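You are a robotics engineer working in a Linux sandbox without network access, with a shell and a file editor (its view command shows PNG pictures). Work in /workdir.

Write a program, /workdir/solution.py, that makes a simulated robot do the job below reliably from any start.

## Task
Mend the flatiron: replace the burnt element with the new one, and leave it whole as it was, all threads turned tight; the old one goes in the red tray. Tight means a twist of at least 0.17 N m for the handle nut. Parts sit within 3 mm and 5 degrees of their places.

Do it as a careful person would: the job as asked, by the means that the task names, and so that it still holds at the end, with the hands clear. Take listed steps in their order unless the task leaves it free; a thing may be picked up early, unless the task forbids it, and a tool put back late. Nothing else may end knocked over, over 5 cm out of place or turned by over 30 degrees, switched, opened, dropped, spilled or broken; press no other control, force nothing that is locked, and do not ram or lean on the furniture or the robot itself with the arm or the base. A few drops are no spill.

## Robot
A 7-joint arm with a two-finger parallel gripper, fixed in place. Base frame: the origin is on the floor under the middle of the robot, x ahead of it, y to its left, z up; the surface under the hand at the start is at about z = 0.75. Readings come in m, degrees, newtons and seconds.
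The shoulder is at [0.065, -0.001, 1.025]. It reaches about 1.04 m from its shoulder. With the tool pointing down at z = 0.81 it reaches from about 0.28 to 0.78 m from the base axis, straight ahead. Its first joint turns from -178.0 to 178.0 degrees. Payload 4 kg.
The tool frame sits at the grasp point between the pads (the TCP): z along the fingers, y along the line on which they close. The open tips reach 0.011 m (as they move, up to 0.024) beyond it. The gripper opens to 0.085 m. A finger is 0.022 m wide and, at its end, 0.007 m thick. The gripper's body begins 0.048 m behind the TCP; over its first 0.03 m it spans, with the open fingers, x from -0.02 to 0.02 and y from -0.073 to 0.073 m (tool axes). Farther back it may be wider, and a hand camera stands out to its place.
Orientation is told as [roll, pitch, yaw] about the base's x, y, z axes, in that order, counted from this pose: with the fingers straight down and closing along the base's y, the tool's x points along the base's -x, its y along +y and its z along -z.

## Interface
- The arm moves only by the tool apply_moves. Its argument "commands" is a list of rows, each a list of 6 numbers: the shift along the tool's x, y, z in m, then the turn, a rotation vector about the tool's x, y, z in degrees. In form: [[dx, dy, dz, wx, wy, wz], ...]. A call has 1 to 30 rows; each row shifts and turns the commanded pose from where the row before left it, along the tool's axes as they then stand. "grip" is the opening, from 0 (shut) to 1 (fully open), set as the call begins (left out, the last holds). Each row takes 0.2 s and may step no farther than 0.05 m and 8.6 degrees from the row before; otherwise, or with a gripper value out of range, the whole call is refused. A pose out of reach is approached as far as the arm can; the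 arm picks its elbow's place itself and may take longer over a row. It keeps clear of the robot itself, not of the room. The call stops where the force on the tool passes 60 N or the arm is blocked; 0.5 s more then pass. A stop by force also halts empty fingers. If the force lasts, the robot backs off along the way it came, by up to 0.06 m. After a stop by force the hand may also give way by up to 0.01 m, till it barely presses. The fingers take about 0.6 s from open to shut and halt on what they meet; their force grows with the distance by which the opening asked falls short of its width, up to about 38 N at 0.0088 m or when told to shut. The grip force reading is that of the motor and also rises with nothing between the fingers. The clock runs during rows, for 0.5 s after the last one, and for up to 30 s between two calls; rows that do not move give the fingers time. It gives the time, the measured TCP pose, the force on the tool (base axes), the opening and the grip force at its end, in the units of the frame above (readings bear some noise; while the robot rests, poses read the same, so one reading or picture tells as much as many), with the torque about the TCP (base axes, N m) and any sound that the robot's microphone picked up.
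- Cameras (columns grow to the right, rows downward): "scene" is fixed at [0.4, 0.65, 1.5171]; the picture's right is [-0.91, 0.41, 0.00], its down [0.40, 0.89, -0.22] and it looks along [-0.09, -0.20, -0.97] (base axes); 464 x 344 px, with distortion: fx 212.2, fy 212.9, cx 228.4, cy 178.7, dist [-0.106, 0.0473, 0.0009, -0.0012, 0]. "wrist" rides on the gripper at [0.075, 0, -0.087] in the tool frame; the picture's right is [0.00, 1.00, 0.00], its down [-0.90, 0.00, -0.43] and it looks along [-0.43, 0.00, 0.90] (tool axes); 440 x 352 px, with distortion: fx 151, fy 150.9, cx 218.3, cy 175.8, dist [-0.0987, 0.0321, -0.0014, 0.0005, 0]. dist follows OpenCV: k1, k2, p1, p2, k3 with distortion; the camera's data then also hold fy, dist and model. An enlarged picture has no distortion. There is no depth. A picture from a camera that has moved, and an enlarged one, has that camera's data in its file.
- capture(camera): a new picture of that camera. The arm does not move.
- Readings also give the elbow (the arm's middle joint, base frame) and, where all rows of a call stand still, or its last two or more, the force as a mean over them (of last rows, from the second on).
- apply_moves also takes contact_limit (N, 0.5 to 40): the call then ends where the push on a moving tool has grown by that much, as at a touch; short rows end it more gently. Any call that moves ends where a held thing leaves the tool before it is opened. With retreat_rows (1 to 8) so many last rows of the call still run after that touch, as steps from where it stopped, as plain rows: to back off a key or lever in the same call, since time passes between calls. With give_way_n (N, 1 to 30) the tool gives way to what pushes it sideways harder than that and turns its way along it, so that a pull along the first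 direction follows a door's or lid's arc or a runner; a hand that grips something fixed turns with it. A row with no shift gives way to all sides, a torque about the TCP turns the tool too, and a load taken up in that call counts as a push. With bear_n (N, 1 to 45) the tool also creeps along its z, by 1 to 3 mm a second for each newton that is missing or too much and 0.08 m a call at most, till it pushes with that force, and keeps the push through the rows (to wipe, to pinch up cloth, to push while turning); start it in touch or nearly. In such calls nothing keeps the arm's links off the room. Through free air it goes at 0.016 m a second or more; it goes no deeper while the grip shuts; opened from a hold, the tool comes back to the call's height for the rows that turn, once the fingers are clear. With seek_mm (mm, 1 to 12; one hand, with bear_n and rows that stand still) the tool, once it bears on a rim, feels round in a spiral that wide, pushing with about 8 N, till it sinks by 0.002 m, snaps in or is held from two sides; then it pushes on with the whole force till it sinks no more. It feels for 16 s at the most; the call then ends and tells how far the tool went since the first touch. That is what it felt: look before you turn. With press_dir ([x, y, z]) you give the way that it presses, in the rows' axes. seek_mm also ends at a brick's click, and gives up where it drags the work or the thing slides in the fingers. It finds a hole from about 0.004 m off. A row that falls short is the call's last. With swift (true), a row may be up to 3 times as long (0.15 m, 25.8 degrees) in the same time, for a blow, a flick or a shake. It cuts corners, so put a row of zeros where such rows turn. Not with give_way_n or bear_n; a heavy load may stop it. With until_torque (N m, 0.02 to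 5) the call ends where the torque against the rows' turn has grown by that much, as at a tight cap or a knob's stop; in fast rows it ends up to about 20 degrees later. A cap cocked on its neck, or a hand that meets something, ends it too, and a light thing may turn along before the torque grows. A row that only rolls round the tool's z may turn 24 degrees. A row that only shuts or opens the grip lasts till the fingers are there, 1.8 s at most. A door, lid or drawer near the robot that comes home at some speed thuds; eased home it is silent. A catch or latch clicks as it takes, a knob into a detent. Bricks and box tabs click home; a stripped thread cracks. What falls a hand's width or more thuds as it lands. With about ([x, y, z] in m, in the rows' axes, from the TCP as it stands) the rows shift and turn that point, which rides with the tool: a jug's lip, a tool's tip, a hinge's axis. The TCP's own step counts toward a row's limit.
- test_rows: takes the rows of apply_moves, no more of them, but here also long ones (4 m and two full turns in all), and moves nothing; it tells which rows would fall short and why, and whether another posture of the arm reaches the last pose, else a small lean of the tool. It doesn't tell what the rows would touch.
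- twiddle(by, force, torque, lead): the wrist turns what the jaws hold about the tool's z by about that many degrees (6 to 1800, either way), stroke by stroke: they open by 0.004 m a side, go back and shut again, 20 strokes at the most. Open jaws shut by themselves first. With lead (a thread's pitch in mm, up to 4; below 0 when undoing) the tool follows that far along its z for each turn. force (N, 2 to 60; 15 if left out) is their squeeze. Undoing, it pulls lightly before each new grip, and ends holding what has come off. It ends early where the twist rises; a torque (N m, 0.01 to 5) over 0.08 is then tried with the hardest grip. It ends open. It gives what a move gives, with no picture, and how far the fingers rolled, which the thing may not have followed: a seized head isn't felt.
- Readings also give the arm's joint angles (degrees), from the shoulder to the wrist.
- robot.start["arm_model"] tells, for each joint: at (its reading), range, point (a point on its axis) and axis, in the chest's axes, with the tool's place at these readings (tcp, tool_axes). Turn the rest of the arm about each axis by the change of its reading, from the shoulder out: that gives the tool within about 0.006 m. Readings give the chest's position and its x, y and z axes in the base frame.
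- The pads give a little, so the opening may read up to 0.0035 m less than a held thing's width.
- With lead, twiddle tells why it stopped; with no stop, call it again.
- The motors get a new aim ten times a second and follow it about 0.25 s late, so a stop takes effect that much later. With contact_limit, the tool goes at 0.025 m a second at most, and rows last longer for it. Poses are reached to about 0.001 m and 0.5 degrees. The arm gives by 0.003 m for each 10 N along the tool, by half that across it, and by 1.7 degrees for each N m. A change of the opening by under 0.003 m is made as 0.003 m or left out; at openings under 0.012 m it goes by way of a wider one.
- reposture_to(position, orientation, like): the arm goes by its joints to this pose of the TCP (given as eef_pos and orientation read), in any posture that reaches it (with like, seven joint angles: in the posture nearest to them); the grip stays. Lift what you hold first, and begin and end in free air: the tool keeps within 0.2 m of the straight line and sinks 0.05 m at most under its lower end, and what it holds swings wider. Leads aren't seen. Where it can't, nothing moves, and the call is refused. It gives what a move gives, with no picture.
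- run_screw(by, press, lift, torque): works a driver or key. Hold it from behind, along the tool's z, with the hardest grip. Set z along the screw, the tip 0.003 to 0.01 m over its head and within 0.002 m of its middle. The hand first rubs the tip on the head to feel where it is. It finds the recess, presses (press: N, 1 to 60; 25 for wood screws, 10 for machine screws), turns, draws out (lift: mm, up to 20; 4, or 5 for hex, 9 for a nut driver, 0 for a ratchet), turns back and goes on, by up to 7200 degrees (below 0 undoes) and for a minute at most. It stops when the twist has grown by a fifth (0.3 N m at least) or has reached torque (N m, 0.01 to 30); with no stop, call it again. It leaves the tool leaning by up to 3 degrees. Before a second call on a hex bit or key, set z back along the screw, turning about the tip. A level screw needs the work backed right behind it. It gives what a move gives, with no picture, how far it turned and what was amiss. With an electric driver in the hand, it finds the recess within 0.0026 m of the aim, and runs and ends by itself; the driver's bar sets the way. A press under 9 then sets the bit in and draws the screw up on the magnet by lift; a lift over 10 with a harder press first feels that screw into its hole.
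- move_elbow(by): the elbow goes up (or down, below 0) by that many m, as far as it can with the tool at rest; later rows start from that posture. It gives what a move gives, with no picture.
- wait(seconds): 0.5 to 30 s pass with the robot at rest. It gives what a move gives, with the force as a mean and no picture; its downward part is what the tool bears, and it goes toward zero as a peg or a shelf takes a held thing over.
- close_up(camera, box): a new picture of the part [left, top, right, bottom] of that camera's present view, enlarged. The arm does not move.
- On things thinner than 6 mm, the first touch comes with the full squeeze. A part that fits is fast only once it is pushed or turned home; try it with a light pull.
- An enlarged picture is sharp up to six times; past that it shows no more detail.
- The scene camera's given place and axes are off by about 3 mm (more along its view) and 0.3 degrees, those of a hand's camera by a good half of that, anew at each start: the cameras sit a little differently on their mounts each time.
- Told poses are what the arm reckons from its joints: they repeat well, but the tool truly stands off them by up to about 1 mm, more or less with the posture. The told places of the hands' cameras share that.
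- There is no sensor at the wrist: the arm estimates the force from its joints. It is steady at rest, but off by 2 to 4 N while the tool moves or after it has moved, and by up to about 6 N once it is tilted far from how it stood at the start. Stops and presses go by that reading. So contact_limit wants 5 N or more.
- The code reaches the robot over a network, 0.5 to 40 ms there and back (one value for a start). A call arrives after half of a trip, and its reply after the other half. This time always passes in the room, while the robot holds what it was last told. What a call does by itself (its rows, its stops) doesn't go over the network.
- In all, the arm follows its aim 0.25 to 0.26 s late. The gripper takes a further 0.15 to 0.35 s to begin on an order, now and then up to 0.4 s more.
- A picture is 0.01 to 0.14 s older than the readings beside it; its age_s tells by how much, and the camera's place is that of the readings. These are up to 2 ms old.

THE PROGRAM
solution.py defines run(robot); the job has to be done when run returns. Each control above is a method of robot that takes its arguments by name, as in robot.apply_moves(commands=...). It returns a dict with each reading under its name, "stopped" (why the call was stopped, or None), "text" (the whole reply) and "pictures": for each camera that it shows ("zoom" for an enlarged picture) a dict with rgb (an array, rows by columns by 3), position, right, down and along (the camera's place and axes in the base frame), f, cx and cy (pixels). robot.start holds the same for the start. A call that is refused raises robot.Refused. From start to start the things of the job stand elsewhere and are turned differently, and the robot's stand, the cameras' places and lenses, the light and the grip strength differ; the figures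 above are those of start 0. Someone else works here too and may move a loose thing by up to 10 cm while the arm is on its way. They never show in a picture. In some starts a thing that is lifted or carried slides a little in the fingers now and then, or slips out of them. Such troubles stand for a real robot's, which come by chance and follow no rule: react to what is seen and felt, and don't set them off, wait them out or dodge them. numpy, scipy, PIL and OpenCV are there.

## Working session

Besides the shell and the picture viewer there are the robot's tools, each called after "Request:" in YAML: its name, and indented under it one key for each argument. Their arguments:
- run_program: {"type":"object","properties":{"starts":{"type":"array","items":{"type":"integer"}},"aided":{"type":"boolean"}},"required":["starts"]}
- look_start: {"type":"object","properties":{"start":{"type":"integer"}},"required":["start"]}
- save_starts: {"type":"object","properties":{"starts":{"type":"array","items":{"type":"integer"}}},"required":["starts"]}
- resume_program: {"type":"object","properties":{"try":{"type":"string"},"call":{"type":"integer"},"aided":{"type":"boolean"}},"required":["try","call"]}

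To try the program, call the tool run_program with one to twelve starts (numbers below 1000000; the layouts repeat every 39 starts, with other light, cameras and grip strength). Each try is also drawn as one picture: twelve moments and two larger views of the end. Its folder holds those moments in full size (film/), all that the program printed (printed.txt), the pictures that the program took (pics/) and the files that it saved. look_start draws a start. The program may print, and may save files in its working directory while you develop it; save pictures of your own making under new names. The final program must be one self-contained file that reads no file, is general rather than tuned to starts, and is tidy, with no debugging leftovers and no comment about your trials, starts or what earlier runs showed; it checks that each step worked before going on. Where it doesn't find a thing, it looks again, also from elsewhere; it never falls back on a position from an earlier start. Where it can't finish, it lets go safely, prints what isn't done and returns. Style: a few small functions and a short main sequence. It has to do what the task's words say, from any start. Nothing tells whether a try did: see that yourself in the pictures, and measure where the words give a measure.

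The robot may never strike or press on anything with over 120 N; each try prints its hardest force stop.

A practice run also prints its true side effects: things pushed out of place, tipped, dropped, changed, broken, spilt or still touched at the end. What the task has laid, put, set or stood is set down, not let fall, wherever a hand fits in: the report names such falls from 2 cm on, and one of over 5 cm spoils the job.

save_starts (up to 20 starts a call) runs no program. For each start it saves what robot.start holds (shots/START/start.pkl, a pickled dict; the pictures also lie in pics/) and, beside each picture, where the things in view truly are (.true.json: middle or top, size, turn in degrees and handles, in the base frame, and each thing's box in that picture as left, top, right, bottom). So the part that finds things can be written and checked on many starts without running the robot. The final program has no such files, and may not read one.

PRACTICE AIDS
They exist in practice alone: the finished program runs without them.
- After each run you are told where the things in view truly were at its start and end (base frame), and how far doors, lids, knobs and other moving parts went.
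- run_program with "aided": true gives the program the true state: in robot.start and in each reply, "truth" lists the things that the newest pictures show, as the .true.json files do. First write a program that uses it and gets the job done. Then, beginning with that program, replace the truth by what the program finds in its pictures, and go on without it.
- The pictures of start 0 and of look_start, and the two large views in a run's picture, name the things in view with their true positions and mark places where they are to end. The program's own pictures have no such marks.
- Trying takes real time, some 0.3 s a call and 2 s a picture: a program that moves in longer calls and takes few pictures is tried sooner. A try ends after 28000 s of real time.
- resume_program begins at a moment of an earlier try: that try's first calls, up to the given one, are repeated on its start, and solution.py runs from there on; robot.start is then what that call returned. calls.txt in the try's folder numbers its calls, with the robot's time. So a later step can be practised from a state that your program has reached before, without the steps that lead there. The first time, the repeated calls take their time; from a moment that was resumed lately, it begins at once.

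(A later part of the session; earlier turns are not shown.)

Request:
run_program:
  starts: [39,40,41,44,47,59]
  aided: true

```text
start 39: the program ran to its end; ended at 413 s after 270 calls; force stops 0; side effects: none; picture: runs/018_start39/film.png
truly, at the start (base frame, m): iron soleplate middle [0.354, 0.307, 0.799], turned -142.0 degrees; iron hood middle [0.354, 0.308, 0.782], turned -142.0 degrees; iron handle middle [0.363, 0.314, 0.814], turned -142.0 degrees; new element middle [0.246, 0.514, 0.76], turned 3.0 degrees; handle nut middle [0.399, 0.342, 0.846], turned -142.0 degrees; handle nut middle [0.326, 0.286, 0.846], turned -142.0 degrees; red tray top [0.553, 0.266, 0.754], turned 134.0 degrees; leaflet middle [0.011, 0.68, 0.874], turned -46.0 degrees
truly, at the end (base frame, m): iron soleplate middle [0.365, 0.292, 0.799], turned -137.0 degrees; pressure plate middle [0.495, 0.427, 0.761], turned -170.0 degrees; iron hood middle [0.265, 0.409, 0.771], turned -160.0 degrees; iron handle middle [0.395, 0.508, 0.775], turned -90.0 degrees; new element middle [0.246, 0.514, 0.76], turned 3.0 degrees; handle nut middle [0.418, 0.172, 0.757], turned 165.0 degrees; handle nut middle [0.137, 0.444, 0.757], turned 161.0 degrees; burnt element middle [0.369, 0.296, 0.77], turned -137.0 degrees; red tray top [0.553, 0.266, 0.754], turned 134.0 degrees; red tray middle [0.553, 0.266, 0.764], turned -46.0 degrees; upturned basket middle [0.406, 0.752, 0.786], turned 150.0 degrees; air filter middle [0.609, 0.72, 0.817], turned -117.0 degrees; jerrycan middle [0.756, 0.635, 0.815], turned -118.0 degrees
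   !! 413.1 #270 apply_moves n19 {'contact_limit': 12} p[0.4274, 0.3488, 0.8358] o[0.1, 0.2, 42.5] F[0.4, 0.0, -0.2] M[-0.22, 0.28, -0.04] w0.0 q3 -52.7 q7 143.8 stopped in row 10: the held thing left the tool; the commanded pose 
 413.1 #270 MISHAP ("the burnt element didn't come off the studs",) [('iron soleplate', [0.365, 0.292, 0.799], -137.0, 0), ('pressure plate', [0.495, 0.427, 0.761], -170.0, 0), ('iron hood', [0.265, 0.409, 0.771], -160.0, 0), ('ir
  File "solution.py", line 843, in pick_up
    raise Mishap(f"the {thing.name} didn't come off the studs")
<run_path>.Mishap: the burnt element didn't come off the studs

start 40: the program ran to its end; ended at 347 s after 217 calls; force stops 0; side effects: none; picture: runs/018_start40/film.png
truly, at the start (base frame, m): iron soleplate middle [0.522, 0.309, 0.799], turned -137.0 degrees; iron hood middle [0.523, 0.309, 0.782], turned -137.0 degrees; iron handle middle [0.53, 0.317, 0.814], turned -137.0 degrees; new element middle [0.416, 0.461, 0.76], turned 175.0 degrees; handle nut middle [0.564, 0.348, 0.846], turned -137.0 degrees; handle nut middle [0.497, 0.285, 0.846], turned -137.0 degrees; red tray top [0.747, 0.283, 0.754], turned 145.0 degrees; leaflet middle [0.27, 0.707, 0.874], turned -41.0 degrees
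truly, at the end (base frame, m): iron soleplate middle [0.527, 0.299, 0.799], turned -134.0 degrees; iron hood middle [0.528, 0.3, 0.782], turned -134.0 degrees; iron handle middle [0.534, 0.307, 0.814], turned -134.0 degrees; new element middle [0.416, 0.461, 0.76], turned 175.0 degrees; handle nut middle [0.205, 0.509, 0.757], turned -1.0 degrees; handle nut middle [0.468, 0.523, 0.757], turned -152.0 degrees; red tray top [0.747, 0.283, 0.754], turned 145.0 degrees; red tray middle [0.747, 0.283, 0.764], turned -35.0 degrees; upturned basket middle [0.582, 0.717, 0.786], turned 150.0 degrees
   !! 347.1 #217 apply_moves n13 {'contact_limit': 12} p[0.5358, 0.3079, 0.8779] o[0.0, 0.1, -134.5] F[1.0, 0.0, -1.4] M[-0.11, 0.1, -0.05] w0.0 q3 0.9 q7 13.2 stopped in row 7: the held thing left the tool; the commanded pose is 
 347.1 #217 MISHAP ("the handle didn't come off the studs",) [('iron soleplate', [0.527, 0.299, 0.799], -134.0, 0), ('iron hood', [0.528, 0.3, 0.782], -134.0, 0), ('iron handle', [0.534, 0.307, 0.814], -134.0, 0), ('new element', 
  File "solution.py", line 843, in pick_up
    raise Mishap(f"the {thing.name} didn't come off the studs")
<run_path>.Mishap: the handle didn't come off the studs

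start 41: the program ran to its end; ended at 947 s after 618 calls; force stops 0; side effects: none; picture: runs/018_start41/film.png
truly, at the start (base frame, m): iron soleplate middle [0.336, 0.377, 0.799], turned 165.0 degrees; iron hood middle [0.337, 0.377, 0.782], turned 165.0 degrees; iron handle middle [0.347, 0.374, 0.814], turned 165.0 degrees; new element middle [0.075, 0.528, 0.76], turned -50.0 degrees; handle nut middle [0.391, 0.362, 0.846], turned 165.0 degrees; handle nut middle [0.302, 0.386, 0.846], turned 165.0 degrees; red tray top [0.568, 0.235, 0.754], turned 145.0 degrees
truly, at the end (base frame, m): iron soleplate middle [0.333, 0.423, 0.799], turned 37.0 degrees; iron hood middle [0.333, 0.422, 0.781], turned 36.0 degrees; iron handle middle [0.324, 0.416, 0.814], turned 37.0 degrees; handle nut middle [0.287, 0.389, 0.846], turned -41.0 degrees; handle nut middle [0.361, 0.444, 0.846], turned 6.0 degrees; burnt element middle [0.564, 0.232, 0.764], turned 55.0 degrees; red tray top [0.568, 0.235, 0.754], turned 145.0 degrees; upturned basket middle [0.441, 0.716, 0.786], turned 150.0 degrees; red tray middle [0.568, 0.235, 0.764], turned -35.0 degrees; leaflet middle [0.115, 0.73, 0.874], turned -49.0 degrees; air filter middle [0.644, 0.685, 0.817], turned -117.0 degrees
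   !! 685.5 #451 apply_moves n10 {'until_torque': 0.5} p[0.3952, 0.3545, 0.8647] o[-0.1, 0.0, -105.3] F[2.3, 0.4, -0.8] M[-0.05, 0.22, 0.03] w0.0239 q3 -24.4 q7 12.9 stopped in row 4: the torque grew by the amount asked; the comma
   !! 888.4 #581 apply_moves n10 {'until_torque': 0.5} p[0.3549, 0.4506, 0.8662] o[-0.1, 0.2, -74.8] F[2.0, -1.0, 0.0] M[0.12, 0.25, -0.03] w0.0239 q3 -47.6 q7 20.6 stopped in row 3: the torque grew by the amount asked; the comman
 946.9 #618 MISHAP ("the front nut isn't between the jaws",) [('iron soleplate', [0.333, 0.423, 0.799], 37.0, 0), ('iron hood', [0.333, 0.422, 0.781], 36.0, 0), ('iron handle', [0.324, 0.416, 0.814], 37.0, 0), ('new element', [0.3
  File "solution.py", line 796, in nut_in_jaws
    raise Mishap(f"the {nut.name} isn't between the jaws")
<run_path>.Mishap: the front nut isn't between the jaws

start 44: the program ran to its end; ended at 452 s after 292 calls; force stops 0; side effects: ir weight is still touched; picture: runs/018_start44/film.png
truly, at the start (base frame, m): iron soleplate middle [0.485, 0.429, 0.799], turned -123.0 degrees; iron hood middle [0.485, 0.43, 0.782], turned -123.0 degrees; iron handle middle [0.491, 0.439, 0.814], turned -123.0 degrees; new element middle [0.287, 0.544, 0.76], turned 62.0 degrees; handle nut middle [0.516, 0.477, 0.846], turned -123.0 degrees; handle nut middle [0.466, 0.4, 0.846], turned -123.0 degrees; red tray top [0.662, 0.326, 0.754], turned 139.0 degrees; red tray middle [0.662, 0.326, 0.764], turned -41.0 degrees
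truly, at the end (base frame, m): iron soleplate middle [0.489, 0.424, 0.799], turned -123.0 degrees; pressure plate middle [0.488, 0.424, 0.88], turned -123.0 degrees; iron hood middle [0.4, 0.549, 0.771], turned -100.0 degrees; iron handle middle [0.338, 0.408, 0.775], turned -70.0 degrees; new element middle [0.492, 0.428, 0.77], turned -123.0 degrees; handle nut middle [0.554, 0.19, 0.757], turned -99.0 degrees; handle nut middle [0.184, 0.543, 0.757], turned 136.0 degrees; burnt element middle [0.657, 0.328, 0.764], turned 49.0 degrees; red tray top [0.662, 0.326, 0.754], turned 139.0 degrees; red tray middle [0.662, 0.326, 0.764], turned -41.0 degrees; upturned basket middle [0.512, 0.787, 0.786], turned 150.0 degrees; air filter middle [0.715, 0.755, 0.817], turned -117.0 degrees
 451.9 #292 MISHAP ("can't make out the pressure plate in the fingers",) [('iron soleplate', [0.489, 0.424, 0.799], -123.0, 0), ('pressure plate', [0.488, 0.424, 0.88], -123.0, 1), ('iron hood', [0.4, 0.549, 0.771], -100.0, 0), ('
  File "solution.py", line 732, in check_hold
    raise Mishap(f"can't make out the {thing.name} in the fingers")
<run_path>.Mishap: can't make out the pressure plate in the fingers

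start 47: the program ran to its end; ended at 44 s after 22 calls; force stops 0; side effects: ir handle is still touched; picture: runs/018_start47/film.png
truly, at the start (base frame, m): iron soleplate middle [0.521, 0.454, 0.799], turned -133.0 degrees; iron hood middle [0.522, 0.454, 0.782], turned -133.0 degrees; iron handle middle [0.529, 0.462, 0.814], turned -133.0 degrees; new element middle [0.288, 0.431, 0.76], turned 148.0 degrees; handle nut middle [0.56, 0.496, 0.846], turned -133.0 degrees; handle nut middle [0.498, 0.428, 0.846], turned -133.0 degrees; red tray top [0.673, 0.26, 0.754], turned 151.0 degrees; red tray middle [0.673, 0.26, 0.764], turned -29.0 degrees
truly, at the end (base frame, m): iron soleplate middle [0.521, 0.451, 0.799], turned -133.0 degrees; iron hood middle [0.521, 0.451, 0.782], turned -133.0 degrees; iron handle middle [0.528, 0.459, 0.814], turned -133.0 degrees; new element middle [0.288, 0.431, 0.76], turned 148.0 degrees; handle nut middle [0.559, 0.493, 0.846], turned -133.0 degrees; handle nut middle [0.497, 0.425, 0.846], turned -133.0 degrees; red tray top [0.673, 0.26, 0.754], turned 151.0 degrees; red tray middle [0.673, 0.26, 0.764], turned -29.0 degrees; upturned basket middle [0.582, 0.716, 0.786], turned 150.0 degrees; leaflet middle [0.301, 0.669, 0.874], turned -41.0 degrees; air filter middle [0.786, 0.685, 0.817], turned -117.0 degrees; jerrycan middle [0.933, 0.6, 0.815], turned -118.0 degrees
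  43.7 #22 MISHAP ("the iron didn't come up",) [('iron soleplate', [0.521, 0.451, 0.799], -133.0, 0), ('iron hood', [0.521, 0.451, 0.782], -133.0, 0), ('iron handle', [0.528, 0.459, 0.814], -133.0, 0), ('new element', [0.288, 0.43
  File "solution.py", line 847, in pick_up
    raise Mishap(f"the {thing.name} didn't come up")
<run_path>.Mishap: the iron didn't come up

start 59: the program ran to its end; ended at 969 s after 639 calls; force stops 0; side effects: none; picture: runs/018_start59/film.png
truly, at the start (base frame, m): iron soleplate middle [0.516, 0.267, 0.799], turned -121.0 degrees; iron hood middle [0.516, 0.267, 0.782], turned -121.0 degrees; iron handle middle [0.521, 0.276, 0.814], turned -121.0 degrees; new element middle [0.345, 0.345, 0.76], turned 3.0 degrees; handle nut middle [0.545, 0.316, 0.846], turned -121.0 degrees; handle nut middle [0.498, 0.237, 0.846], turned -121.0 degrees; red tray top [0.716, 0.183, 0.754], turned 113.0 degrees; red tray middle [0.716, 0.183, 0.764], turned -67.0 degrees
truly, at the end (base frame, m): iron soleplate middle [0.506, 0.232, 0.799], turned 168.0 degrees; iron hood middle [0.506, 0.233, 0.781], turned 168.0 degrees; iron handle middle [0.516, 0.229, 0.814], turned 168.0 degrees; handle nut middle [0.561, 0.22, 0.846], turned 81.0 degrees; handle nut middle [0.471, 0.239, 0.846], turned 69.0 degrees; burnt element middle [0.711, 0.168, 0.764], turned 30.0 degrees; red tray top [0.718, 0.165, 0.754], turned 121.0 degrees; red tray middle [0.718, 0.165, 0.764], turned -59.0 degrees
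   !! 710.3 #467 apply_moves n10 {'until_torque': 0.5} p[0.5405, 0.3094, 0.8661] o[0.1, -0.2, -143.5] F[-2.9, -2.2, -1.6] M[-0.15, -0.51, -0.43] w0.0244 q3 -9.7 q7 -1.8 stopped in row 6: the torque grew by the amount asked; the co
   !! 718.8 #475 apply_moves n10 {'until_torque': 0.5} p[0.5405, 0.3135, 0.866] o[0.1, 0.1, -62.8] F[0.5, -0.6, 0.1] M[0.1, 0.0, -0.18] w0.0241 q3 -65.3 q7 49.8 stopped in row 2: the torque grew by the amount asked; the commanded 
   !! 926.0 #613 apply_moves n10 {'until_torque': 0.5} p[0.4781, 0.2328, 0.8663] o[-0.2, 0.2, 136.8] F[-0.9, -3.6, 3.3] M[0.27, -0.49, -0.13] w0.0248 q3 56.1 q7 -37.1 stopped in row 10: the torque grew by the amount asked; the com
 947.1 #627      fit ['FLAT'] score 0.05 moved -1.4 -0.1 0.0 -0.0 -0.0 -0.2 (0.5213 0.2705 0.7512 y-116.5 t0.0) 
 960.0 #636   search iron (0.5168 0.2295 0.7496 y167.3 t0.1)
 966.5 #638      fit ['FLAT'] score 0.85 moved -0.0 -0.8 0.9 -0.3 -0.1 0.3 (0.5170 0.2303 0.7509 y167.6 t0.3)
```

```bash
cd /workdir; cut -c1-170 runs/018_start59/log.txt
```

```text
   0.0 #0   search iron (0.5244 0.2830 0.7501 y-120.9 t0.0)
  18.2 #9   search iron (0.5207 0.2799 0.7477 y-121.4 t0.0)
  18.2 #9   search new element (0.3372 0.3508 0.7505 y2.4 t0.0)
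  18.2 #9   search red tray (0.7136 0.1881 0.7491 y-157.1 t0.1)
  27.0 #11      fit ['FLAT'] score 0.75 moved -1.0 3.9 0.8 0.0 0.0 0.4 (0.5245 0.2787 0.7508 y-121.0 t0.0) 
  30.1 #13      fit ['FLAT'] score 0.90 moved 2.6 -3.5 -0.3 -0.1 -0.2 -0.2 (0.5202 0.2783 0.7505 y-121.2 t0.2) 
  33.1 #15      fit ['FLAT'] score 0.83 moved 4.0 1.0 -0.0 0.0 -0.1 0.1 (0.5190 0.2744 0.7505 y-121.1 t0.1) 
  33.1 #15      fit ['FLAT'] score 0.80 moved -2.7 2.1 0.0 0.1 0.1 -0.0 (0.5222 0.2756 0.7505 y-121.2 t0.1) mount 1.8 1.1 0.6 0.0 0.3 0.2
  33.1 #15 PICK_UP rear nut None real 39
  36.4 #17      fit ['FLAT'] score 0.87 moved -2.9 2.2 0.3 0.1 -0.0 0.0 (0.5223 0.2757 0.7508 y-121.1 t0.1) 
  43.8 #20 UNSCREW rear nut None real 48
  52.5 #25      fit ['ON_STUD'] score 0.51 moved -0.9 -0.4 0.0 0.0 -0.0 -0.0 (0.5469 0.3144 0.8405 y113.0 t0.0) 
  63.0 #31      fit ['ON_STUD'] score 0.64 moved 0.8 -0.4 0.1 0.0 0.0 -0.0 (0.5470 0.3153 0.8411 y112.9 t0.0) 
  73.4 #37      fit ['ON_STUD'] score 0.62 moved -0.4 -0.1 0.1 -0.0 0.0 -0.0 (0.5472 0.3150 0.8418 y112.8 t0.0) 
  83.8 #43      fit ['ON_STUD'] score 0.76 moved -0.8 0.2 0.1 -0.0 0.0 -0.0 (0.5473 0.3142 0.8425 y112.9 t0.0) 
  93.6 #49      fit ['ON_STUD'] score 0.67 moved 1.4 -0.8 0.1 -0.0 0.0 -0.0 (0.5475 0.3158 0.8431 y113.0 t0.0) 
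 103.6 #55      fit ['ON_STUD'] score 0.62 moved -0.9 0.3 0.0 -0.0 -0.0 0.0 (0.5476 0.3148 0.8437 y113.1 t0.0) 
 113.3 #61      fit ['ON_STUD'] score 0.75 moved 0.2 -0.4 0.1 -0.0 0.0 -0.0 (0.5480 0.3151 0.8444 y113.2 t0.0) 
 124.7 #68      fit ['ON_STUD'] score 0.74 moved -0.8 -0.2 0.1 0.0 0.0 -0.0 (0.5484 0.3145 0.8450 y113.1 t0.0) 
 135.7 #76      fit ['ON_STUD'] score 0.63 moved -2.2 -1.7 0.1 -0.0 -0.0 -0.0 (0.5508 0.3131 0.8456 y112.6 t0.0) 
 147.5 #84      fit ['ON_STUD'] score 0.68 moved 0.0 -0.6 0.1 0.0 0.0 -0.0 (0.5514 0.3134 0.8463 y112.6 t0.0) 
 155.4 #91      fit ['PINCHED'] score 0.79 moved 1.0 -0.7 0.2 -0.1 0.4 0.1 (0.5542 0.3101 0.8683 y-48.0 t0.0) 
 155.4 #91   hold rear nut 1.0 -0.7 0.2 -0.1 0.4 0.1 0.0248
 155.4 #91 SET_DOWN (0.5847 0.0079 0.7500 y-100.0 t0.0) rear nut real 210
 159.1 #93      fit ['PINCHED'] score 0.79 moved 0.2 -0.0 -0.4 -0.1 0.1 0.0 (0.5838 0.0071 0.8692 y-100.1 t0.4) 
 159.1 #93   hold rear nut 1.2 -0.7 -0.1 -0.2 0.5 0.1 0.0248
 163.9 #96   lowered: over 1.3 [-1.7, -0.5, -0.4] True
 167.8 #100      fit ['FLAT'] score 0.82 moved 1.4 -0.5 -0.3 0.0 -0.0 -2.2 (0.5839 0.0066 0.7497 y-102.2 t0.0) 
 167.8 #100 PICK_UP front nut None real 220
 170.3 #102      fit ['FLAT'] score 0.36 moved -0.3 2.5 -0.1 0.1 0.0 -0.0 (0.5246 0.2746 0.7507 y-121.1 t0.1) 
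 180.6 #111   search iron (0.5261 0.2749 0.7500 y-123.2 t0.0)
 187.1 #113      fit ['FLAT'] score 0.91 moved 0.5 -0.7 0.4 0.1 -0.0 -0.1 (0.5253 0.2748 0.7504 y-123.3 t0.1) 
 187.1 #113      fit ['SNUG'] score 0.61 moved 0.0 0.1 0.0 -0.0 0.0 -0.1 (0.5253 0.2748 0.7504 y-123.4 t0.1) 
 193.8 #116 UNSCREW front nut None real 244
 202.1 #121      fit ['ON_STUD'] score 0.62 moved -0.6 -0.5 0.1 0.0 -0.0 -0.0 (0.5007 0.2362 0.8400 y108.3 t0.0) 
 210.9 #127      fit ['ON_STUD'] score 0.62 moved -1.0 -0.3 0.1 0.0 -0.0 -0.0 (0.5013 0.2353 0.8406 y108.3 t0.0) 
 219.6 #133      fit ['ON_STUD'] score 0.61 moved -0.2 0.1 0.1 0.0 -0.0 -0.0 (0.5012 0.2352 0.8412 y108.1 t0.0) 
 228.4 #139      fit ['ON_STUD'] score 0.65 moved -1.0 -0.8 0.0 0.0 -0.0 -0.0 (0.5023 0.2344 0.8418 y108.3 t0.0) 
 238.2 #145      fit ['ON_STUD'] score 0.62 moved -0.6 -0.0 0.1 0.0 -0.0 -0.0 (0.5025 0.2338 0.8424 y108.2 t0.0) 
 247.8 #151      fit ['ON_STUD'] score 0.63 moved -0.4 -0.3 0.1 0.0 0.0 -0.0 (0.5029 0.2336 0.8431 y108.3 t0.0) 
 258.0 #157      fit ['ON_STUD'] score 0.60 moved -1.4 -0.1 0.1 0.0 -0.0 -0.0 (0.5034 0.2322 0.8437 y108.2 t0.0) 
 268.9 #165      fit ['ON_STUD'] score 0.74 moved -1.1 -0.7 0.1 0.0 -0.0 -0.0 (0.5044 0.2314 0.8443 y108.3 t0.0) 
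 280.1 #173      fit ['ON_STUD'] score 0.68 moved -1.1 -0.7 0.1 0.0 0.0 -0.0 (0.5054 0.2306 0.8449 y107.5 t0.0) 
 292.5 #181      fit ['ON_STUD'] score 0.61 moved -0.4 -0.8 0.1 0.0 -0.0 -0.0 (0.5063 0.2304 0.8456 y107.3 t0.0) 
 301.3 #188      fit ['PINCHED'] score 0.75 moved -1.4 -0.6 1.2 -0.0 0.3 0.1 (0.5050 0.2318 0.8687 y-52.9 t0.0) 
 301.3 #188   hold front nut -1.4 -0.6 1.2 -0.0 0.3 0.1 0.0248
 301.3 #188 SET_DOWN (0.1847 0.3999 0.7500 y50.0 t0.0) front nut real 447
 305.9 #190      fit ['PINCHED'] score 0.71 moved 0.1 -0.1 -0.2 -0.1 0.2 0.1 (0.1839 0.3998 0.8694 y49.9 t0.1) 
 305.9 #190   hold front nut -1.4 -0.7 1.0 -0.1 0.5 0.1 0.0248
 310.6 #193   lowered: over 1.0 [-4.7, -1.3, 1.6] True
 314.3 #197      fit ['FLAT'] score 0.76 moved 1.5 0.8 -0.1 -0.0 -0.0 -0.8 (0.1850 0.4015 0.7499 y49.2 t0.0) 
 314.3 #197 PICK_UP handle None real 463
 320.8 #199      fit ['FLAT'] score 0.35 moved 1.3 2.7 0.1 0.0 0.0 0.8 (0.5269 0.2723 0.7505 y-122.6 t0.0) 
 333.1 #208   search iron (0.5293 0.2703 0.7501 y-119.9 t0.0)
 339.4 #210      fit ['FLAT'] score 0.88 moved -0.0 0.2 1.8 0.2 -0.0 0.0 (0.5295 0.2702 0.7518 y-119.9 t0.2) 
 339.4 #210      fit ['SNUG'] score 0.68 moved 0.2 0.3 0.0 -0.0 0.0 -0.2 (0.5296 0.2699 0.7518 y-120.0 t0.2) 
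 348.6 #217      fit ['PINCHED'] score 0.85 moved -0.6 -0.3 -1.5 0.5 0.6 -0.0 (0.5290 0.2709 0.8670 y-120.2 t0.7) 
 348.6 #217   hold handle -0.6 -0.3 -1.5 0.5 0.6 -0.0 0.0241
 348.6 #217 SET_DOWN (0.3767 0.2479 0.7500 y-20.0 t0.0) handle real 500
 352.8 #219      fit ['PINCHED'] score 0.86 moved 0.2 -0.0 -0.0 -0.0 -0.2 -0.0 (0.3773 0.2482 0.8661 y-20.1 t0.0) 
 352.8 #219   hold handle -0.4 -0.3 -1.5 0.5 0.4 -0.1 0.0241
 357.4 #222   lowered: over 0.7 [-0.3, -1.7, 0.5] True
 361.3 #226      fit ['FLAT'] score 0.99 moved -0.9 0.6 0.6 0.0 -0.0 -0.0 (0.3761 0.2488 0.7506 y-20.0 t0.0) 
 361.3 #226 PICK_UP hood None real 515
 364.9 #228      fit ['FLAT'] score 0.88 moved 0.0 -0.5 -0.8 0.0 -0.0 0.2 (0.5292 0.2702 0.7510 y-119.8 t0.1) 
 364.9 #228      fit ['SNUG'] score 0.67 moved 0.1 -0.0 0.0 0.0 0.0 -0.1 (0.5291 0.2701 0.7510 y-119.9 t0.1) 
 376.2 #235      fit ['PINCHED'] score 0.80 moved 0.2 -0.5 0.6 0.3 -0.9 0.0 (0.5276 0.2703 0.8685 y-119.8 t1.1) 
 376.2 #235   hold hood 0.2 -0.5 0.6 0.3 -0.9 0.0 0.04
 376.2 #235 SET_DOWN (0.4567 0.4399 0.7500 y-170.0 t0.0) hood real 532
 379.0 #237      fit ['PINCHED'] score 0.79 moved -0.1 -0.2 -0.5 -0.1 0.3 -0.0 (0.4565 0.4408 0.8679 y-169.9 t0.4) 
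 379.0 #237   hold hood 0.1 -0.6 0.0 0.2 -0.6 0.0 0.04
 383.6 #240   lowered: over 1.1 [-0.3, -0.8, 0.1] True
 387.5 #244      fit ['FLAT'] score 0.99 moved -0.3 0.3 0.6 0.0 -0.1 -0.4 (0.4571 0.4397 0.7506 y-170.4 t0.1) 
 387.5 #244 PICK_UP pressure plate None real 546
 389.9 #246      fit ['FLAT'] score 0.85 moved -0.5 -0.1 -0.5 0.1 -0.0 -0.1 (0.5293 0.2706 0.7506 y-120.0 t0.1) 
 389.9 #246      fit ['SNUG'] score 0.72 moved 0.1 -0.1 0.0 -0.0 0.0 0.0 (0.5292 0.2705 0.7506 y-119.9 t0.1) 
 400.3 #253      fit ['PINCHED'] score 0.73 moved -0.3 -0.6 -1.1 0.3 3.1 -0.4 (0.5286 0.2715 0.8664 y-120.3 t3.0) 
 400.3 #253   hold pressure plate -0.3 -0.6 -1.1 0.3 3.1 -0.4 0.0141
 400.3 #253 SET_DOWN (0.5287 0.0959 0.7500 y160.0 t0.0) pressure plate real 562
 403.8 #255      fit ['PINCHED'] score 0.78 moved -0.1 0.1 -0.1 0.3 1.4 0.1 (0.5292 0.0962 0.8668 y160.3 t1.3) 
 403.8 #255   hold pressure plate -0.4 -0.4 -1.2 0.6 4.5 -0.2 0.0141
 408.2 #258   lowered: over 3.4 [-1.3, -1.8, -4.9] True
 412.3 #262      fit ['FLAT'] score 0.79 moved 0.7 -0.3 -0.1 0.0 0.0 -0.2 (0.5281 0.0964 0.7499 y159.8 t0.0) 
 412.3 #262 PICK_UP burnt element None real 577
 415.9 #264      fit ['FLAT'] score 0.88 moved -0.5 0.6 0.3 -0.1 0.0 0.0 (0.5300 0.2706 0.7509 y-119.9 t0.1) 
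 415.9 #264      fit ['SNUG'] score 0.59 moved -0.1 0.1 0.0 -0.0 0.0 -0.1 (0.5301 0.2707 0.7509 y-120.0 t0.1) 
 427.1 #271      fit ['PINCHED'] score 0.81 moved 0.5 0.4 0.1 0.1 0.0 -0.3 (0.5295 0.2702 0.8671 y-120.0 t0.4) 
 427.1 #271   hold burnt element 0.5 0.4 0.1 0.1 0.0 -0.3 0.0259
 431.9 #273      fit ['FLAT'] score 0.59 moved -1.2 1.2 -0.1 -0.0 0.0 -0.0 (0.7152 0.1875 0.7499 y-157.2 t0.0) 
 431.9 #273 SET_DOWN (0.7041 0.1829 0.7539 y22.8 t0.0) burnt element real 600
 433.6 #275      fit ['PINCHED'] score 0.85 moved -0.1 0.0 0.0 -0.0 -0.0 0.0 (0.7039 0.1829 0.8671 y22.9 t0.0) 
 433.6 #275   hold burnt element 0.5 0.4 0.1 0.0 -0.0 -0.3 0.0259
 438.5 #278   lowered: over 0.9 [-1.7, -1.2, 0.2] True
 442.2 #282      fit ['FLAT'] score 0.91 moved 0.3 0.2 1.5 0.0 0.0 0.2 (0.7043 0.1832 0.7554 y23.0 t0.0) 
 442.2 #282 PICK_UP new element None real 612
 445.4 #284      fit ['FLAT'] score 0.94 moved 2.4 -5.4 0.9 -0.0 0.0 -0.0 (0.3397 0.3455 0.7509 y2.3 t0.0) 
 452.4 #290      fit ['PINCHED'] score 0.90 moved 0.2 0.3 0.3 -0.1 -0.3 -0.4 (0.3402 0.3469 0.8681 y1.9 t0.0) 
 452.4 #290   hold new element 0.2 0.3 0.3 -0.1 -0.3 -0.4 0.0259
 452.4 #290 PUT_ON new element real 623
 457.3 #292      fit ['FLAT'] score 0.91 moved 0.7 -0.4 -0.3 -0.1 0.1 0.1 (0.5295 0.2703 0.7506 y-119.9 t0.1) 
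 457.3 #292      fit ['SNUG'] score 0.85 moved 0.0 -0.0 0.1 -0.0 -0.0 0.0 (0.5294 0.2702 0.7506 y-119.9 t0.1) 
 459.1 #294      fit ['PINCHED'] score 0.89 moved 0.0 0.1 -0.1 -0.2 -0.3 -0.1 (0.5286 0.2696 0.8680 y-120.1 t0.0) 
 459.1 #294   hold new element 0.3 0.3 0.2 -0.3 -0.5 -0.5 0.0259
 468.6 #298   lowered: over 0.3 [-0.6, -1.2, 5.1] False
 473.9 #302      fit ['FLAT'] score 0.86 moved -0.2 0.2 -0.0 -0.1 0.1 -0.0 (0.5297 0.2703 0.7506 y-119.9 t0.1) 
 473.9 #302      fit ['SNUG'] score 0.68 moved 0.1 0.1 0.0 0.0 0.0 -0.1 (0.5297 0.2701 0.7506 y-120.0 t0.1) 
 473.9 #302 PICK_UP pressure plate None real 650
 477.5 #304      fit ['FLAT'] score 0.78 moved -0.4 -0.3 0.2 0.0 0.0 0.0 (0.5286 0.0965 0.7501 y159.9 t0.0) 
 485.6 #310      fit ['PINCHED'] score 0.66 moved 0.3 -0.4 2.2 0.5 -1.9 -0.2 (0.5294 0.0968 0.8705 y159.6 t2.0) 
 485.6 #310   hold pressure plate 0.3 -0.4 2.2 0.5 -1.9 -0.2 0.0141
 485.6 #310 PUT_ON pressure plate real 662
 488.8 #312      fit ['FLAT'] score 0.85 moved -0.2 -0.7 0.1 0.1 0.0 0.0 (0.5292 0.2706 0.7506 y-120.0 t0.1) 
 488.8 #312      fit ['SNUG'] score 0.83 moved 0.1 0.0 0.0 -0.0 0.0 0.3 (0.5292 0.2706 0.7507 y-119.7 t0.1) 
 490.6 #314      fit ['PINCHED'] score 0.62 moved 0.1 -0.1 -1.5 -0.1 0.8 0.1 (0.5282 0.2703 0.8680 y-119.6 t0.6) 
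 490.6 #314   hold pressure plate 0.5 -0.5 0.7 0.4 -1.1 -0.2 0.0141
 500.2 #318   lowered: over 0.8 [0.2, -1.7, -3.6] True
 504.1 #322      fit ['FLAT'] score 0.76 moved -0.0 0.3 -0.7 0.1 0.0 -0.2 (0.5294 0.2704 0.7499 y-119.9 t0.1) 
 504.1 #322      fit ['SNUG'] score 0.72 moved 0.1 -0.0 0.0 0.0 0.0 0.0 (0.5294 0.2704 0.7500 y-119.8 t0.1) 
 504.1 #322 PICK_UP hood None real 687
 506.6 #324      fit ['FLAT'] score 0.99 moved -0.1 -0.3 0.3 0.0 -0.1 0.1 (0.4572 0.4400 0.7509 y-170.3 t0.1) 
 514.9 #330      fit ['PINCHED'] score 0.82 moved 0.1 -0.5 0.5 0.1 -0.5 0.1 (0.4572 0.4408 0.8686 y-170.3 t0.5) 
 514.9 #330   hold hood 0.1 -0.5 0.5 0.1 -0.5 0.1 0.04
 514.9 #330 PUT_ON hood real 697
 517.2 #332      fit ['FLAT'] score 0.76 moved 0.3 -0.3 1.1 0.1 0.0 -0.1 (0.5290 0.2703 0.7510 y-120.0 t0.1) 
 517.2 #332      fit ['SNUG'] score 0.81 moved -0.0 -0.1 0.0 -0.0 -0.0 -0.3 (0.5289 0.2703 0.7510 y-120.3 t0.1) 
 519.2 #334      fit ['PINCHED'] score 0.81 moved 0.2 0.2 0.6 0.2 -0.5 -0.0 (0.5294 0.2699 0.8693 y-120.4 t0.0) 
 519.2 #334   hold hood 0.4 -0.3 1.1 0.3 -1.0 0.1 0.04
 528.9 #338   lowered: over 0.5 [-1.7, 0.6, -2.2] True
 532.7 #342      fit ['FLAT'] score 0.84 moved 1.1 -0.3 -0.8 -0.0 -0.1 -0.1 (0.5281 0.2695 0.7502 y-120.4 t0.1) 
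 532.7 #342      fit ['SNUG'] score 0.68 moved -0.5 0.2 0.0 0.0 -0.0 0.4 (0.5286 0.2699 0.7502 y-119.9 t0.1) 
 532.7 #342 PICK_UP handle None real 719
 536.3 #344      fit ['FLAT'] score 1.00 moved -0.2 -0.0 0.4 0.0 -0.0 -0.1 (0.3759 0.2489 0.7509 y-20.1 t0.0) 
 543.4 #350      fit ['PINCHED'] score 0.85 moved 0.2 -0.4 -0.4 0.3 0.2 -0.1 (0.3758 0.2488 0.8672 y-20.2 t0.4) 
 543.4 #350   hold handle 0.2 -0.4 -0.4 0.3 0.2 -0.1 0.0241
 543.4 #350 PUT_ON handle real 730
 547.0 #352      fit ['FLAT'] score 0.79 moved -0.2 0.4 0.6 0.0 -0.1 -0.4 (0.5290 0.2699 0.7509 y-120.4 t0.1) 
 547.0 #352      fit ['SNUG'] score 0.79 moved -0.1 0.3 0.0 -0.0 0.0 0.1 (0.5293 0.2698 0.7509 y-120.3 t0.1) 
 548.8 #354      fit ['PINCHED'] score 0.85 moved -0.2 0.0 -0.0 0.1 0.2 -0.0 (0.5296 0.2697 0.8677 y-120.4 t0.3) 
 548.8 #354   hold handle -0.1 -0.4 -0.4 0.4 0.5 -0.1 0.0241
 556.4 #358   lowered: over 0.1 [-2.2, -1.1, 0.7] True
 559.9 #362      fit ['FLAT'] score 0.87 moved 0.5 -0.8 -0.2 -0.3 -0.1 0.0 (0.5284 0.2698 0.7507 y-120.3 t0.3) 
 559.9 #362      fit ['SNUG'] score 0.71 moved -0.2 -0.2 -0.0 0.0 -0.0 0.3 (0.5283 0.2701 0.7506 y-120.0 t0.3) 
 559.9 #362 PICK_UP rear nut None real 753
 562.4 #364      fit ['FLAT'] score 0.79 moved 0.2 0.5 -0.3 0.0 -0.0 -0.8 (0.5844 0.0063 0.7495 y-100.8 t0.0) 
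 569.4 #370      fit ['PINCHED'] score 0.71 moved -0.9 -0.6 1.8 -0.0 0.1 -0.1 (0.5831 0.0078 0.8705 y-100.1 t0.3) 
 569.4 #370   hold rear nut -0.9 -0.6 1.8 -0.0 0.1 -0.1 0.0248
 569.4 #370 PUT_ON rear nut real 765
 572.1 #372      fit ['FLAT'] score 0.78 moved 1.2 0.8 -0.0 -0.4 -0.2 -0.2 (0.5284 0.2687 0.7506 y-120.2 t0.4) 
 572.1 #372      fit ['SNUG'] score 0.67 moved -0.4 -0.3 -0.0 0.0 -0.0 0.1 (0.5284 0.2692 0.7506 y-120.1 t0.4) 
 573.4 #374      fit ['PINCHED'] score 0.78 moved -0.2 0.0 0.2 -0.2 0.2 0.1 (0.5511 0.3092 0.8704 y-47.8 t0.0) 
 573.4 #374   hold rear nut -1.1 -0.6 1.9 -0.3 0.3 0.0 0.0248
 577.6 #378   lowered: over 0.6 [-2.9, -3.4, -1.9] True
 577.6 #378 SCREW_ON rear nut rear nut real 779
 582.3 #380      Mz 0.05 0.0248 z 0.8717 F [-3.5, 1.2, -1.0]
 584.7 #382      Mz 0.02 0.0366 z 0.8719 F [-0.7, -1.4, 0.0]
 587.8 #384      fit ['ON_STUD'] score 0.72 moved -2.1 -0.6 0.1 0.0 -0.0 -0.0 (0.5511 0.3103 0.8443 y-47.8 t0.4) 
 594.1 #388      Mz -0.04 0.0244 z 0.8723 F [0.0, -1.3, 3.2]
 596.5 #390      Mz -0.03 0.0363 z 0.8713 F [-2.1, -0.8, 0.0]
 599.6 #392      fit ['ON_STUD'] score 0.72 moved 0.6 -0.4 0.1 0.0 0.0 -0.0 (0.5512 0.3096 0.8438 y-47.9 t0.0) 
 605.8 #396      Mz -0.01 0.0244 z 0.8709 F [0.4, -2.2, -1.3]
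 608.2 #398      Mz 0.01 0.0363 z 0.8709 F [-2.0, -0.2, -1.5]
 611.3 #400      fit ['ON_STUD'] score 0.71 moved -0.3 -0.2 0.0 0.0 0.0 -0.0 (0.5509 0.3097 0.8433 y-47.7 t0.0) 
 617.4 #404      Mz -0.09 0.0248 z 0.8712 F [-0.7, -2.4, 2.1]
 619.8 #406      Mz -0.08 0.0366 z 0.87 F [-2.6, 0.1, 0.2]
 622.9 #408      fit ['ON_STUD'] score 0.71 moved -0.5 -0.3 0.0 0.0 0.0 -0.0 (0.5503 0.3098 0.8428 y-47.7 t0.0) 
 629.0 #412      Mz -0.15 0.0244 z 0.87 F [1.6, 2.1, -0.2]
 631.4 #414      Mz -0.06 0.0363 z 0.8697 F [-2.3, 2.5, -1.5]
 634.4 #416      fit ['ON_STUD'] score 0.77 moved -0.3 -0.2 0.1 0.0 0.0 0.0 (0.5500 0.3099 0.8423 y-47.7 t0.0) 
 640.5 #420      Mz -0.07 0.0244 z 0.8701 F [2.7, 0.5, 0.6]
 642.9 #422      Mz -0.07 0.0363 z 0.869 F [-1.2, 1.2, -1.0]
 645.9 #424      fit ['ON_STUD'] score 0.70 moved -1.6 -0.4 0.1 0.0 0.0 -0.0 (0.5486 0.3108 0.8418 y-47.7 t0.0) 
 652.1 #428      Mz -0.02 0.0248 z 0.8692 F [-2.7, -5.1, 0.9]
 654.9 #430      Mz -0.05 0.0366 z 0.8692 F [-1.4, 0.2, -1.0]
 658.0 #432      fit ['ON_STUD'] score 0.70 moved -1.0 -2.3 -0.0 0.0 -0.0 0.0 (0.5462 0.3100 0.8412 y-47.6 t0.0) 
 664.1 #436      Mz 0.0 0.0244 z 0.8692 F [-0.2, -1.7, 0.5]
 666.5 #438      Mz 0.05 0.0363 z 0.8682 F [-2.5, -1.1, -1.3]
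 670.2 #440      fit ['ON_STUD'] score 0.61 moved 0.1 0.1 0.1 0.0 0.0 -0.0 (0.5463 0.3100 0.8407 y-47.6 t0.0) 
 676.6 #444      Mz 0.07 0.0248 z 0.8677 F [-1.3, -2.3, 0.3]
 679.5 #446      Mz 0.05 0.0363 z 0.8677 F [-2.9, 1.2, -1.5]
 682.4 #448      fit ['ON_STUD'] score 0.61 moved -2.1 -1.5 -0.1 -0.0 -0.0 0.0 (0.5438 0.3105 0.8401 y-47.5 t0.0) 
 688.5 #452      Mz 0.06 0.0248 z 0.8668 F [-0.4, -2.7, -1.9]
 690.9 #454      Mz 0.03 0.0366 z 0.8668 F [-1.8, 0.7, -2.2]
 693.9 #456      fit ['ON_STUD'] score 0.61 moved -1.3 -1.6 0.0 0.0 -0.0 -0.0 (0.5418 0.3104 0.8396 y-47.5 t0.0) 
 700.1 #460      Mz 0.09 0.0244 z 0.8669 F [2.1, -2.0, 0.2]
 702.5 #462      Mz -0.03 0.0363 z 0.8664 F [-0.9, -0.7, -1.1]
 705.6 #464      fit ['ON_STUD'] score 0.64 moved -0.9 -0.3 0.0 0.0 -0.0 -0.0 (0.5409 0.3108 0.8390 y-47.1 t0.0) 
   !! 710.3 #467 apply_moves n10 {'until_torque': 0.5} p[0.5405, 0.3094, 0.8661] o[0.1, -0.2, -143.5] F[-2.9, -2.2, -1.6] M[-0.15, -0.51, -0.43] w0.0244 q3 -9.7 q7 -1.8 s
 711.6 #468      Mz -0.16 0.0244 z 0.8661 F [-3.6, -2.3, -1.6]
 714.2 #470      Mz -0.08 0.0363 z 0.8664 F [-1.9, 0.2, -1.9]
 715.9 #472      fit ['ON_STUD'] score 0.71 moved -2.1 0.1 0.0 0.0 -0.0 -0.0 (0.5396 0.3124 0.8388 y-47.1 t0.0) 
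   !! 718.8 #475 apply_moves n10 {'until_torque': 0.5} p[0.5405, 0.3135, 0.866] o[0.1, 0.1, -62.8] F[0.5, -0.6, 0.1] M[0.1, 0.0, -0.18] w0.0241 q3 -65.3 q7 49.8 stopped i
 720.1 #476      Mz -0.01 0.0241 z 0.866 F [1.1, -1.0, 0.1]
 722.7 #478      Mz 0.05 0.0363 z 0.866 F [0.1, -0.9, -0.2]
 723.6 #480      fit ['ON_STUD'] score 0.62 moved 2.2 0.1 0.1 0.0 0.0 -0.0 (0.5412 0.3109 0.8388 y-47.1 t0.0) 
 731.1 #484      Mz 0.13 0.0244 z 0.8663 F [-0.2, 0.9, 2.4]
 733.5 #486      Mz -0.11 0.0363 z 0.8656 F [-0.7, -1.7, -0.2]
 738.9 #489      fit ['FLAT'] score 0.19 moved 3.0 -1.3 0.3 0.0 0.0 -0.8 (0.5257 0.2672 0.7509 y-120.9 t0.0) 
 751.5 #498   search iron (0.5214 0.2689 0.7498 y-116.6 t0.1)
 757.7 #500      fit ['FLAT'] score 0.84 moved 0.1 -1.0 1.1 -0.2 -0.1 0.3 (0.5204 0.2693 0.7511 y-116.3 t0.3) 
 757.7 #500      fit ['SNUG'] score 0.77 moved -0.1 -0.0 -0.0 0.0 -0.0 -0.0 (0.5204 0.2693 0.7511 y-116.3 t0.3) 
 757.7 #500 PICK_UP front nut None real 1079
 764.1 #502      fit ['FLAT'] score 0.75 moved 0.5 -0.2 -0.2 -0.0 -0.0 7.9 (0.1854 0.4018 0.7497 y57.9 t0.0) 
 771.4 #508      fit ['PINCHED'] score 0.71 moved -1.4 -0.7 2.3 0.1 0.4 0.0 (0.1848 0.3999 0.8712 y49.9 t0.0) 
 771.4 #508   hold front nut -1.4 -0.7 2.3 0.1 0.4 0.0 0.0248
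 771.4 #508 PUT_ON front nut real 1093
 776.0 #510      fit ['FLAT'] score 0.74 moved 0.3 0.5 0.1 -0.4 -0.1 0.1 (0.5208 0.2689 0.7512 y-116.2 t0.4) 
 776.0 #510      fit ['SNUG'] score 0.77 moved -0.3 -0.2 -0.0 0.0 -0.0 -0.1 (0.5207 0.2692 0.7512 y-116.3 t0.4) 
 777.2 #512      fit ['PINCHED'] score 0.74 moved -0.1 -0.0 -0.0 -0.0 0.1 0.1 (0.4999 0.2283 0.8699 y-52.5 t0.0) 
 777.2 #512   hold front nut -1.5 -0.7 2.2 0.1 0.5 0.1 0.0248
 780.9 #516   lowered: over 0.3 [0.8, 1.1, 0.1] True
 780.9 #516 SCREW_ON front nut front nut real 1111
 785.5 #518      Mz -0.07 0.0248 z 0.8717 F [-3.9, -1.3, -0.3]
 788.0 #520      Mz 0.02 0.0366 z 0.8718 F [-1.6, -1.4, 0.0]
 790.9 #522      fit ['ON_STUD'] score 0.60 moved -1.2 -0.8 0.0 0.0 -0.0 -0.0 (0.5003 0.2280 0.8443 y-52.6 t0.7) 
 796.9 #526      Mz 0.03 0.0244 z 0.8715 F [1.7, -3.6, -1.3]
 799.3 #528      Mz 0.0 0.0363 z 0.8715 F [-1.6, -1.9, 0.0]
 802.2 #530      fit ['ON_STUD'] score 0.63 moved -1.2 -0.8 0.1 0.0 0.0 -0.0 (0.4989 0.2284 0.8438 y-52.7 t0.0) 
 808.4 #534      Mz 0.01 0.0248 z 0.8716 F [-1.8, -3.1, 2.2]
 810.8 #536      Mz 0.01 0.0366 z 0.8706 F [-1.0, 0.7, 0.7]
 813.8 #538      fit ['ON_STUD'] score 0.59 moved -0.6 -0.7 0.1 0.0 -0.0 -0.0 (0.4980 0.2284 0.8433 y-52.7 t0.0) 
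 819.8 #542      Mz -0.04 0.0248 z 0.8702 F [-3.3, -5.7, -0.4]
 822.6 #544      Mz -0.01 0.0366 z 0.8702 F [-1.3, -1.2, -0.4]
 825.6 #546      fit ['ON_STUD'] score 0.55 moved -0.7 -1.0 0.1 0.0 -0.0 -0.0 (0.4968 0.2284 0.8428 y-52.6 t0.0) 
 831.8 #550      Mz -0.05 0.0244 z 0.8697 F [-1.0, -4.4, 1.8]
 834.0 #552      Mz -0.11 0.0363 z 0.8697 F [-0.1, -1.5, 1.0]
 837.0 #554      fit ['ON_STUD'] score 0.65 moved -1.7 -1.6 0.1 0.0 -0.0 -0.0 (0.4945 0.2288 0.8423 y-52.4 t0.0) 
 842.9 #558      Mz 0.06 0.0248 z 0.8699 F [-1.2, -4.9, -1.0]
 845.6 #560      Mz 0.03 0.0363 z 0.8699 F [1.3, -0.8, -2.1]
 848.4 #562      fit ['ON_STUD'] score 0.75 moved -1.7 -1.7 0.1 0.0 -0.0 -0.0 (0.4922 0.2291 0.8418 y-52.3 t0.0) 
 854.4 #566      Mz -0.05 0.0248 z 0.8686 F [-6.4, -5.8, 0.7]
 857.2 #568      Mz -0.07 0.0366 z 0.8686 F [-2.3, 0.1, 0.0]
 860.2 #570      fit ['ON_STUD'] score 0.57 moved -2.2 -2.2 -0.0 0.0 0.0 -0.0 (0.4891 0.2295 0.8412 y-52.2 t0.0) 
 866.2 #574      Mz 0.02 0.0244 z 0.8693 F [1.7, -0.4, 3.4]
 868.6 #576      Mz 0.05 0.0363 z 0.8681 F [-1.2, 0.5, 1.0]
 871.6 #578      fit ['ON_STUD'] score 0.67 moved -1.5 -0.8 0.1 -0.0 -0.0 -0.0 (0.4876 0.2301 0.8408 y-51.7 t0.0) 
 877.7 #582      Mz -0.11 0.0248 z 0.8684 F [-1.7, -3.0, 2.3]
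 880.1 #584      Mz -0.05 0.0363 z 0.8673 F [-1.2, -0.7, 0.1]
 883.1 #586      fit ['ON_STUD'] score 0.57 moved -1.6 -1.4 0.1 0.0 -0.0 -0.0 (0.4855 0.2305 0.8403 y-51.8 t0.0) 
 889.1 #590      Mz -0.03 0.0248 z 0.8682 F [-2.6, -4.9, 2.8]
 891.7 #592      Mz -0.02 0.0366 z 0.8682 F [-1.4, -1.1, 0.0]
 894.6 #594      fit ['ON_STUD'] score 0.57 moved -1.5 -2.0 0.0 0.0 -0.0 -0.0 (0.4830 0.2305 0.8398 y-51.7 t0.0) 
 900.8 #598      Mz 0.18 0.0244 z 0.8666 F [-1.8, -3.6, 1.2]
 903.2 #600      Mz 0.07 0.0363 z 0.8667 F [0.2, -1.7, 1.0]
 906.2 #602      fit ['ON_STUD'] score 0.59 moved -2.1 -2.1 0.1 0.0 -0.0 -0.0 (0.4800 0.2308 0.8393 y-51.5 t0.0) 
 913.7 #606      Mz -0.08 0.0244 z 0.8671 F [-5.1, -5.3, 2.2]
 916.6 #608      Mz -0.04 0.0363 z 0.8671 F [-0.8, -2.2, -0.5]
 919.6 #610      fit ['ON_STUD'] score 0.46 moved -2.7 -1.5 -0.1 0.0 0.0 0.0 (0.4771 0.2320 0.8386 y-51.3 t0.0) 
   !! 926.0 #613 apply_moves n10 {'until_torque': 0.5} p[0.4781, 0.2328, 0.8663] o[-0.2, 0.2, 136.8] F[-0.9, -3.6, 3.3] M[0.27, -0.49, -0.13] w0.0248 q3 56.1 q7 -37.1 sto
 927.3 #614      Mz -0.09 0.0248 z 0.8663 F [-1.2, -4.8, 5.0]
 929.7 #616      Mz 0.05 0.0366 z 0.8662 F [-3.3, -3.1, 1.7]
 932.5 #618      fit ['ON_STUD'] score 0.65 moved -1.6 -0.6 0.1 -0.0 -0.0 0.0 (0.4756 0.2328 0.8382 y-50.6 t0.0) 
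 938.9 #622      Mz 0.16 0.0244 z 0.8639 F [-1.1, 0.4, 0.1]
 941.5 #624      Mz -0.12 0.0359 z 0.8648 F [-1.0, -0.5, 1.0]
 947.1 #627      fit ['FLAT'] score 0.05 moved -1.4 -0.1 0.0 -0.0 -0.0 -0.2 (0.5213 0.2705 0.7512 y-116.5 t0.0) 
 960.0 #636   search iron (0.5168 0.2295 0.7496 y167.3 t0.1)
 966.5 #638      fit ['FLAT'] score 0.85 moved -0.0 -0.8 0.9 -0.3 -0.1 0.3 (0.5170 0.2303 0.7509 y167.6 t0.3) 
```

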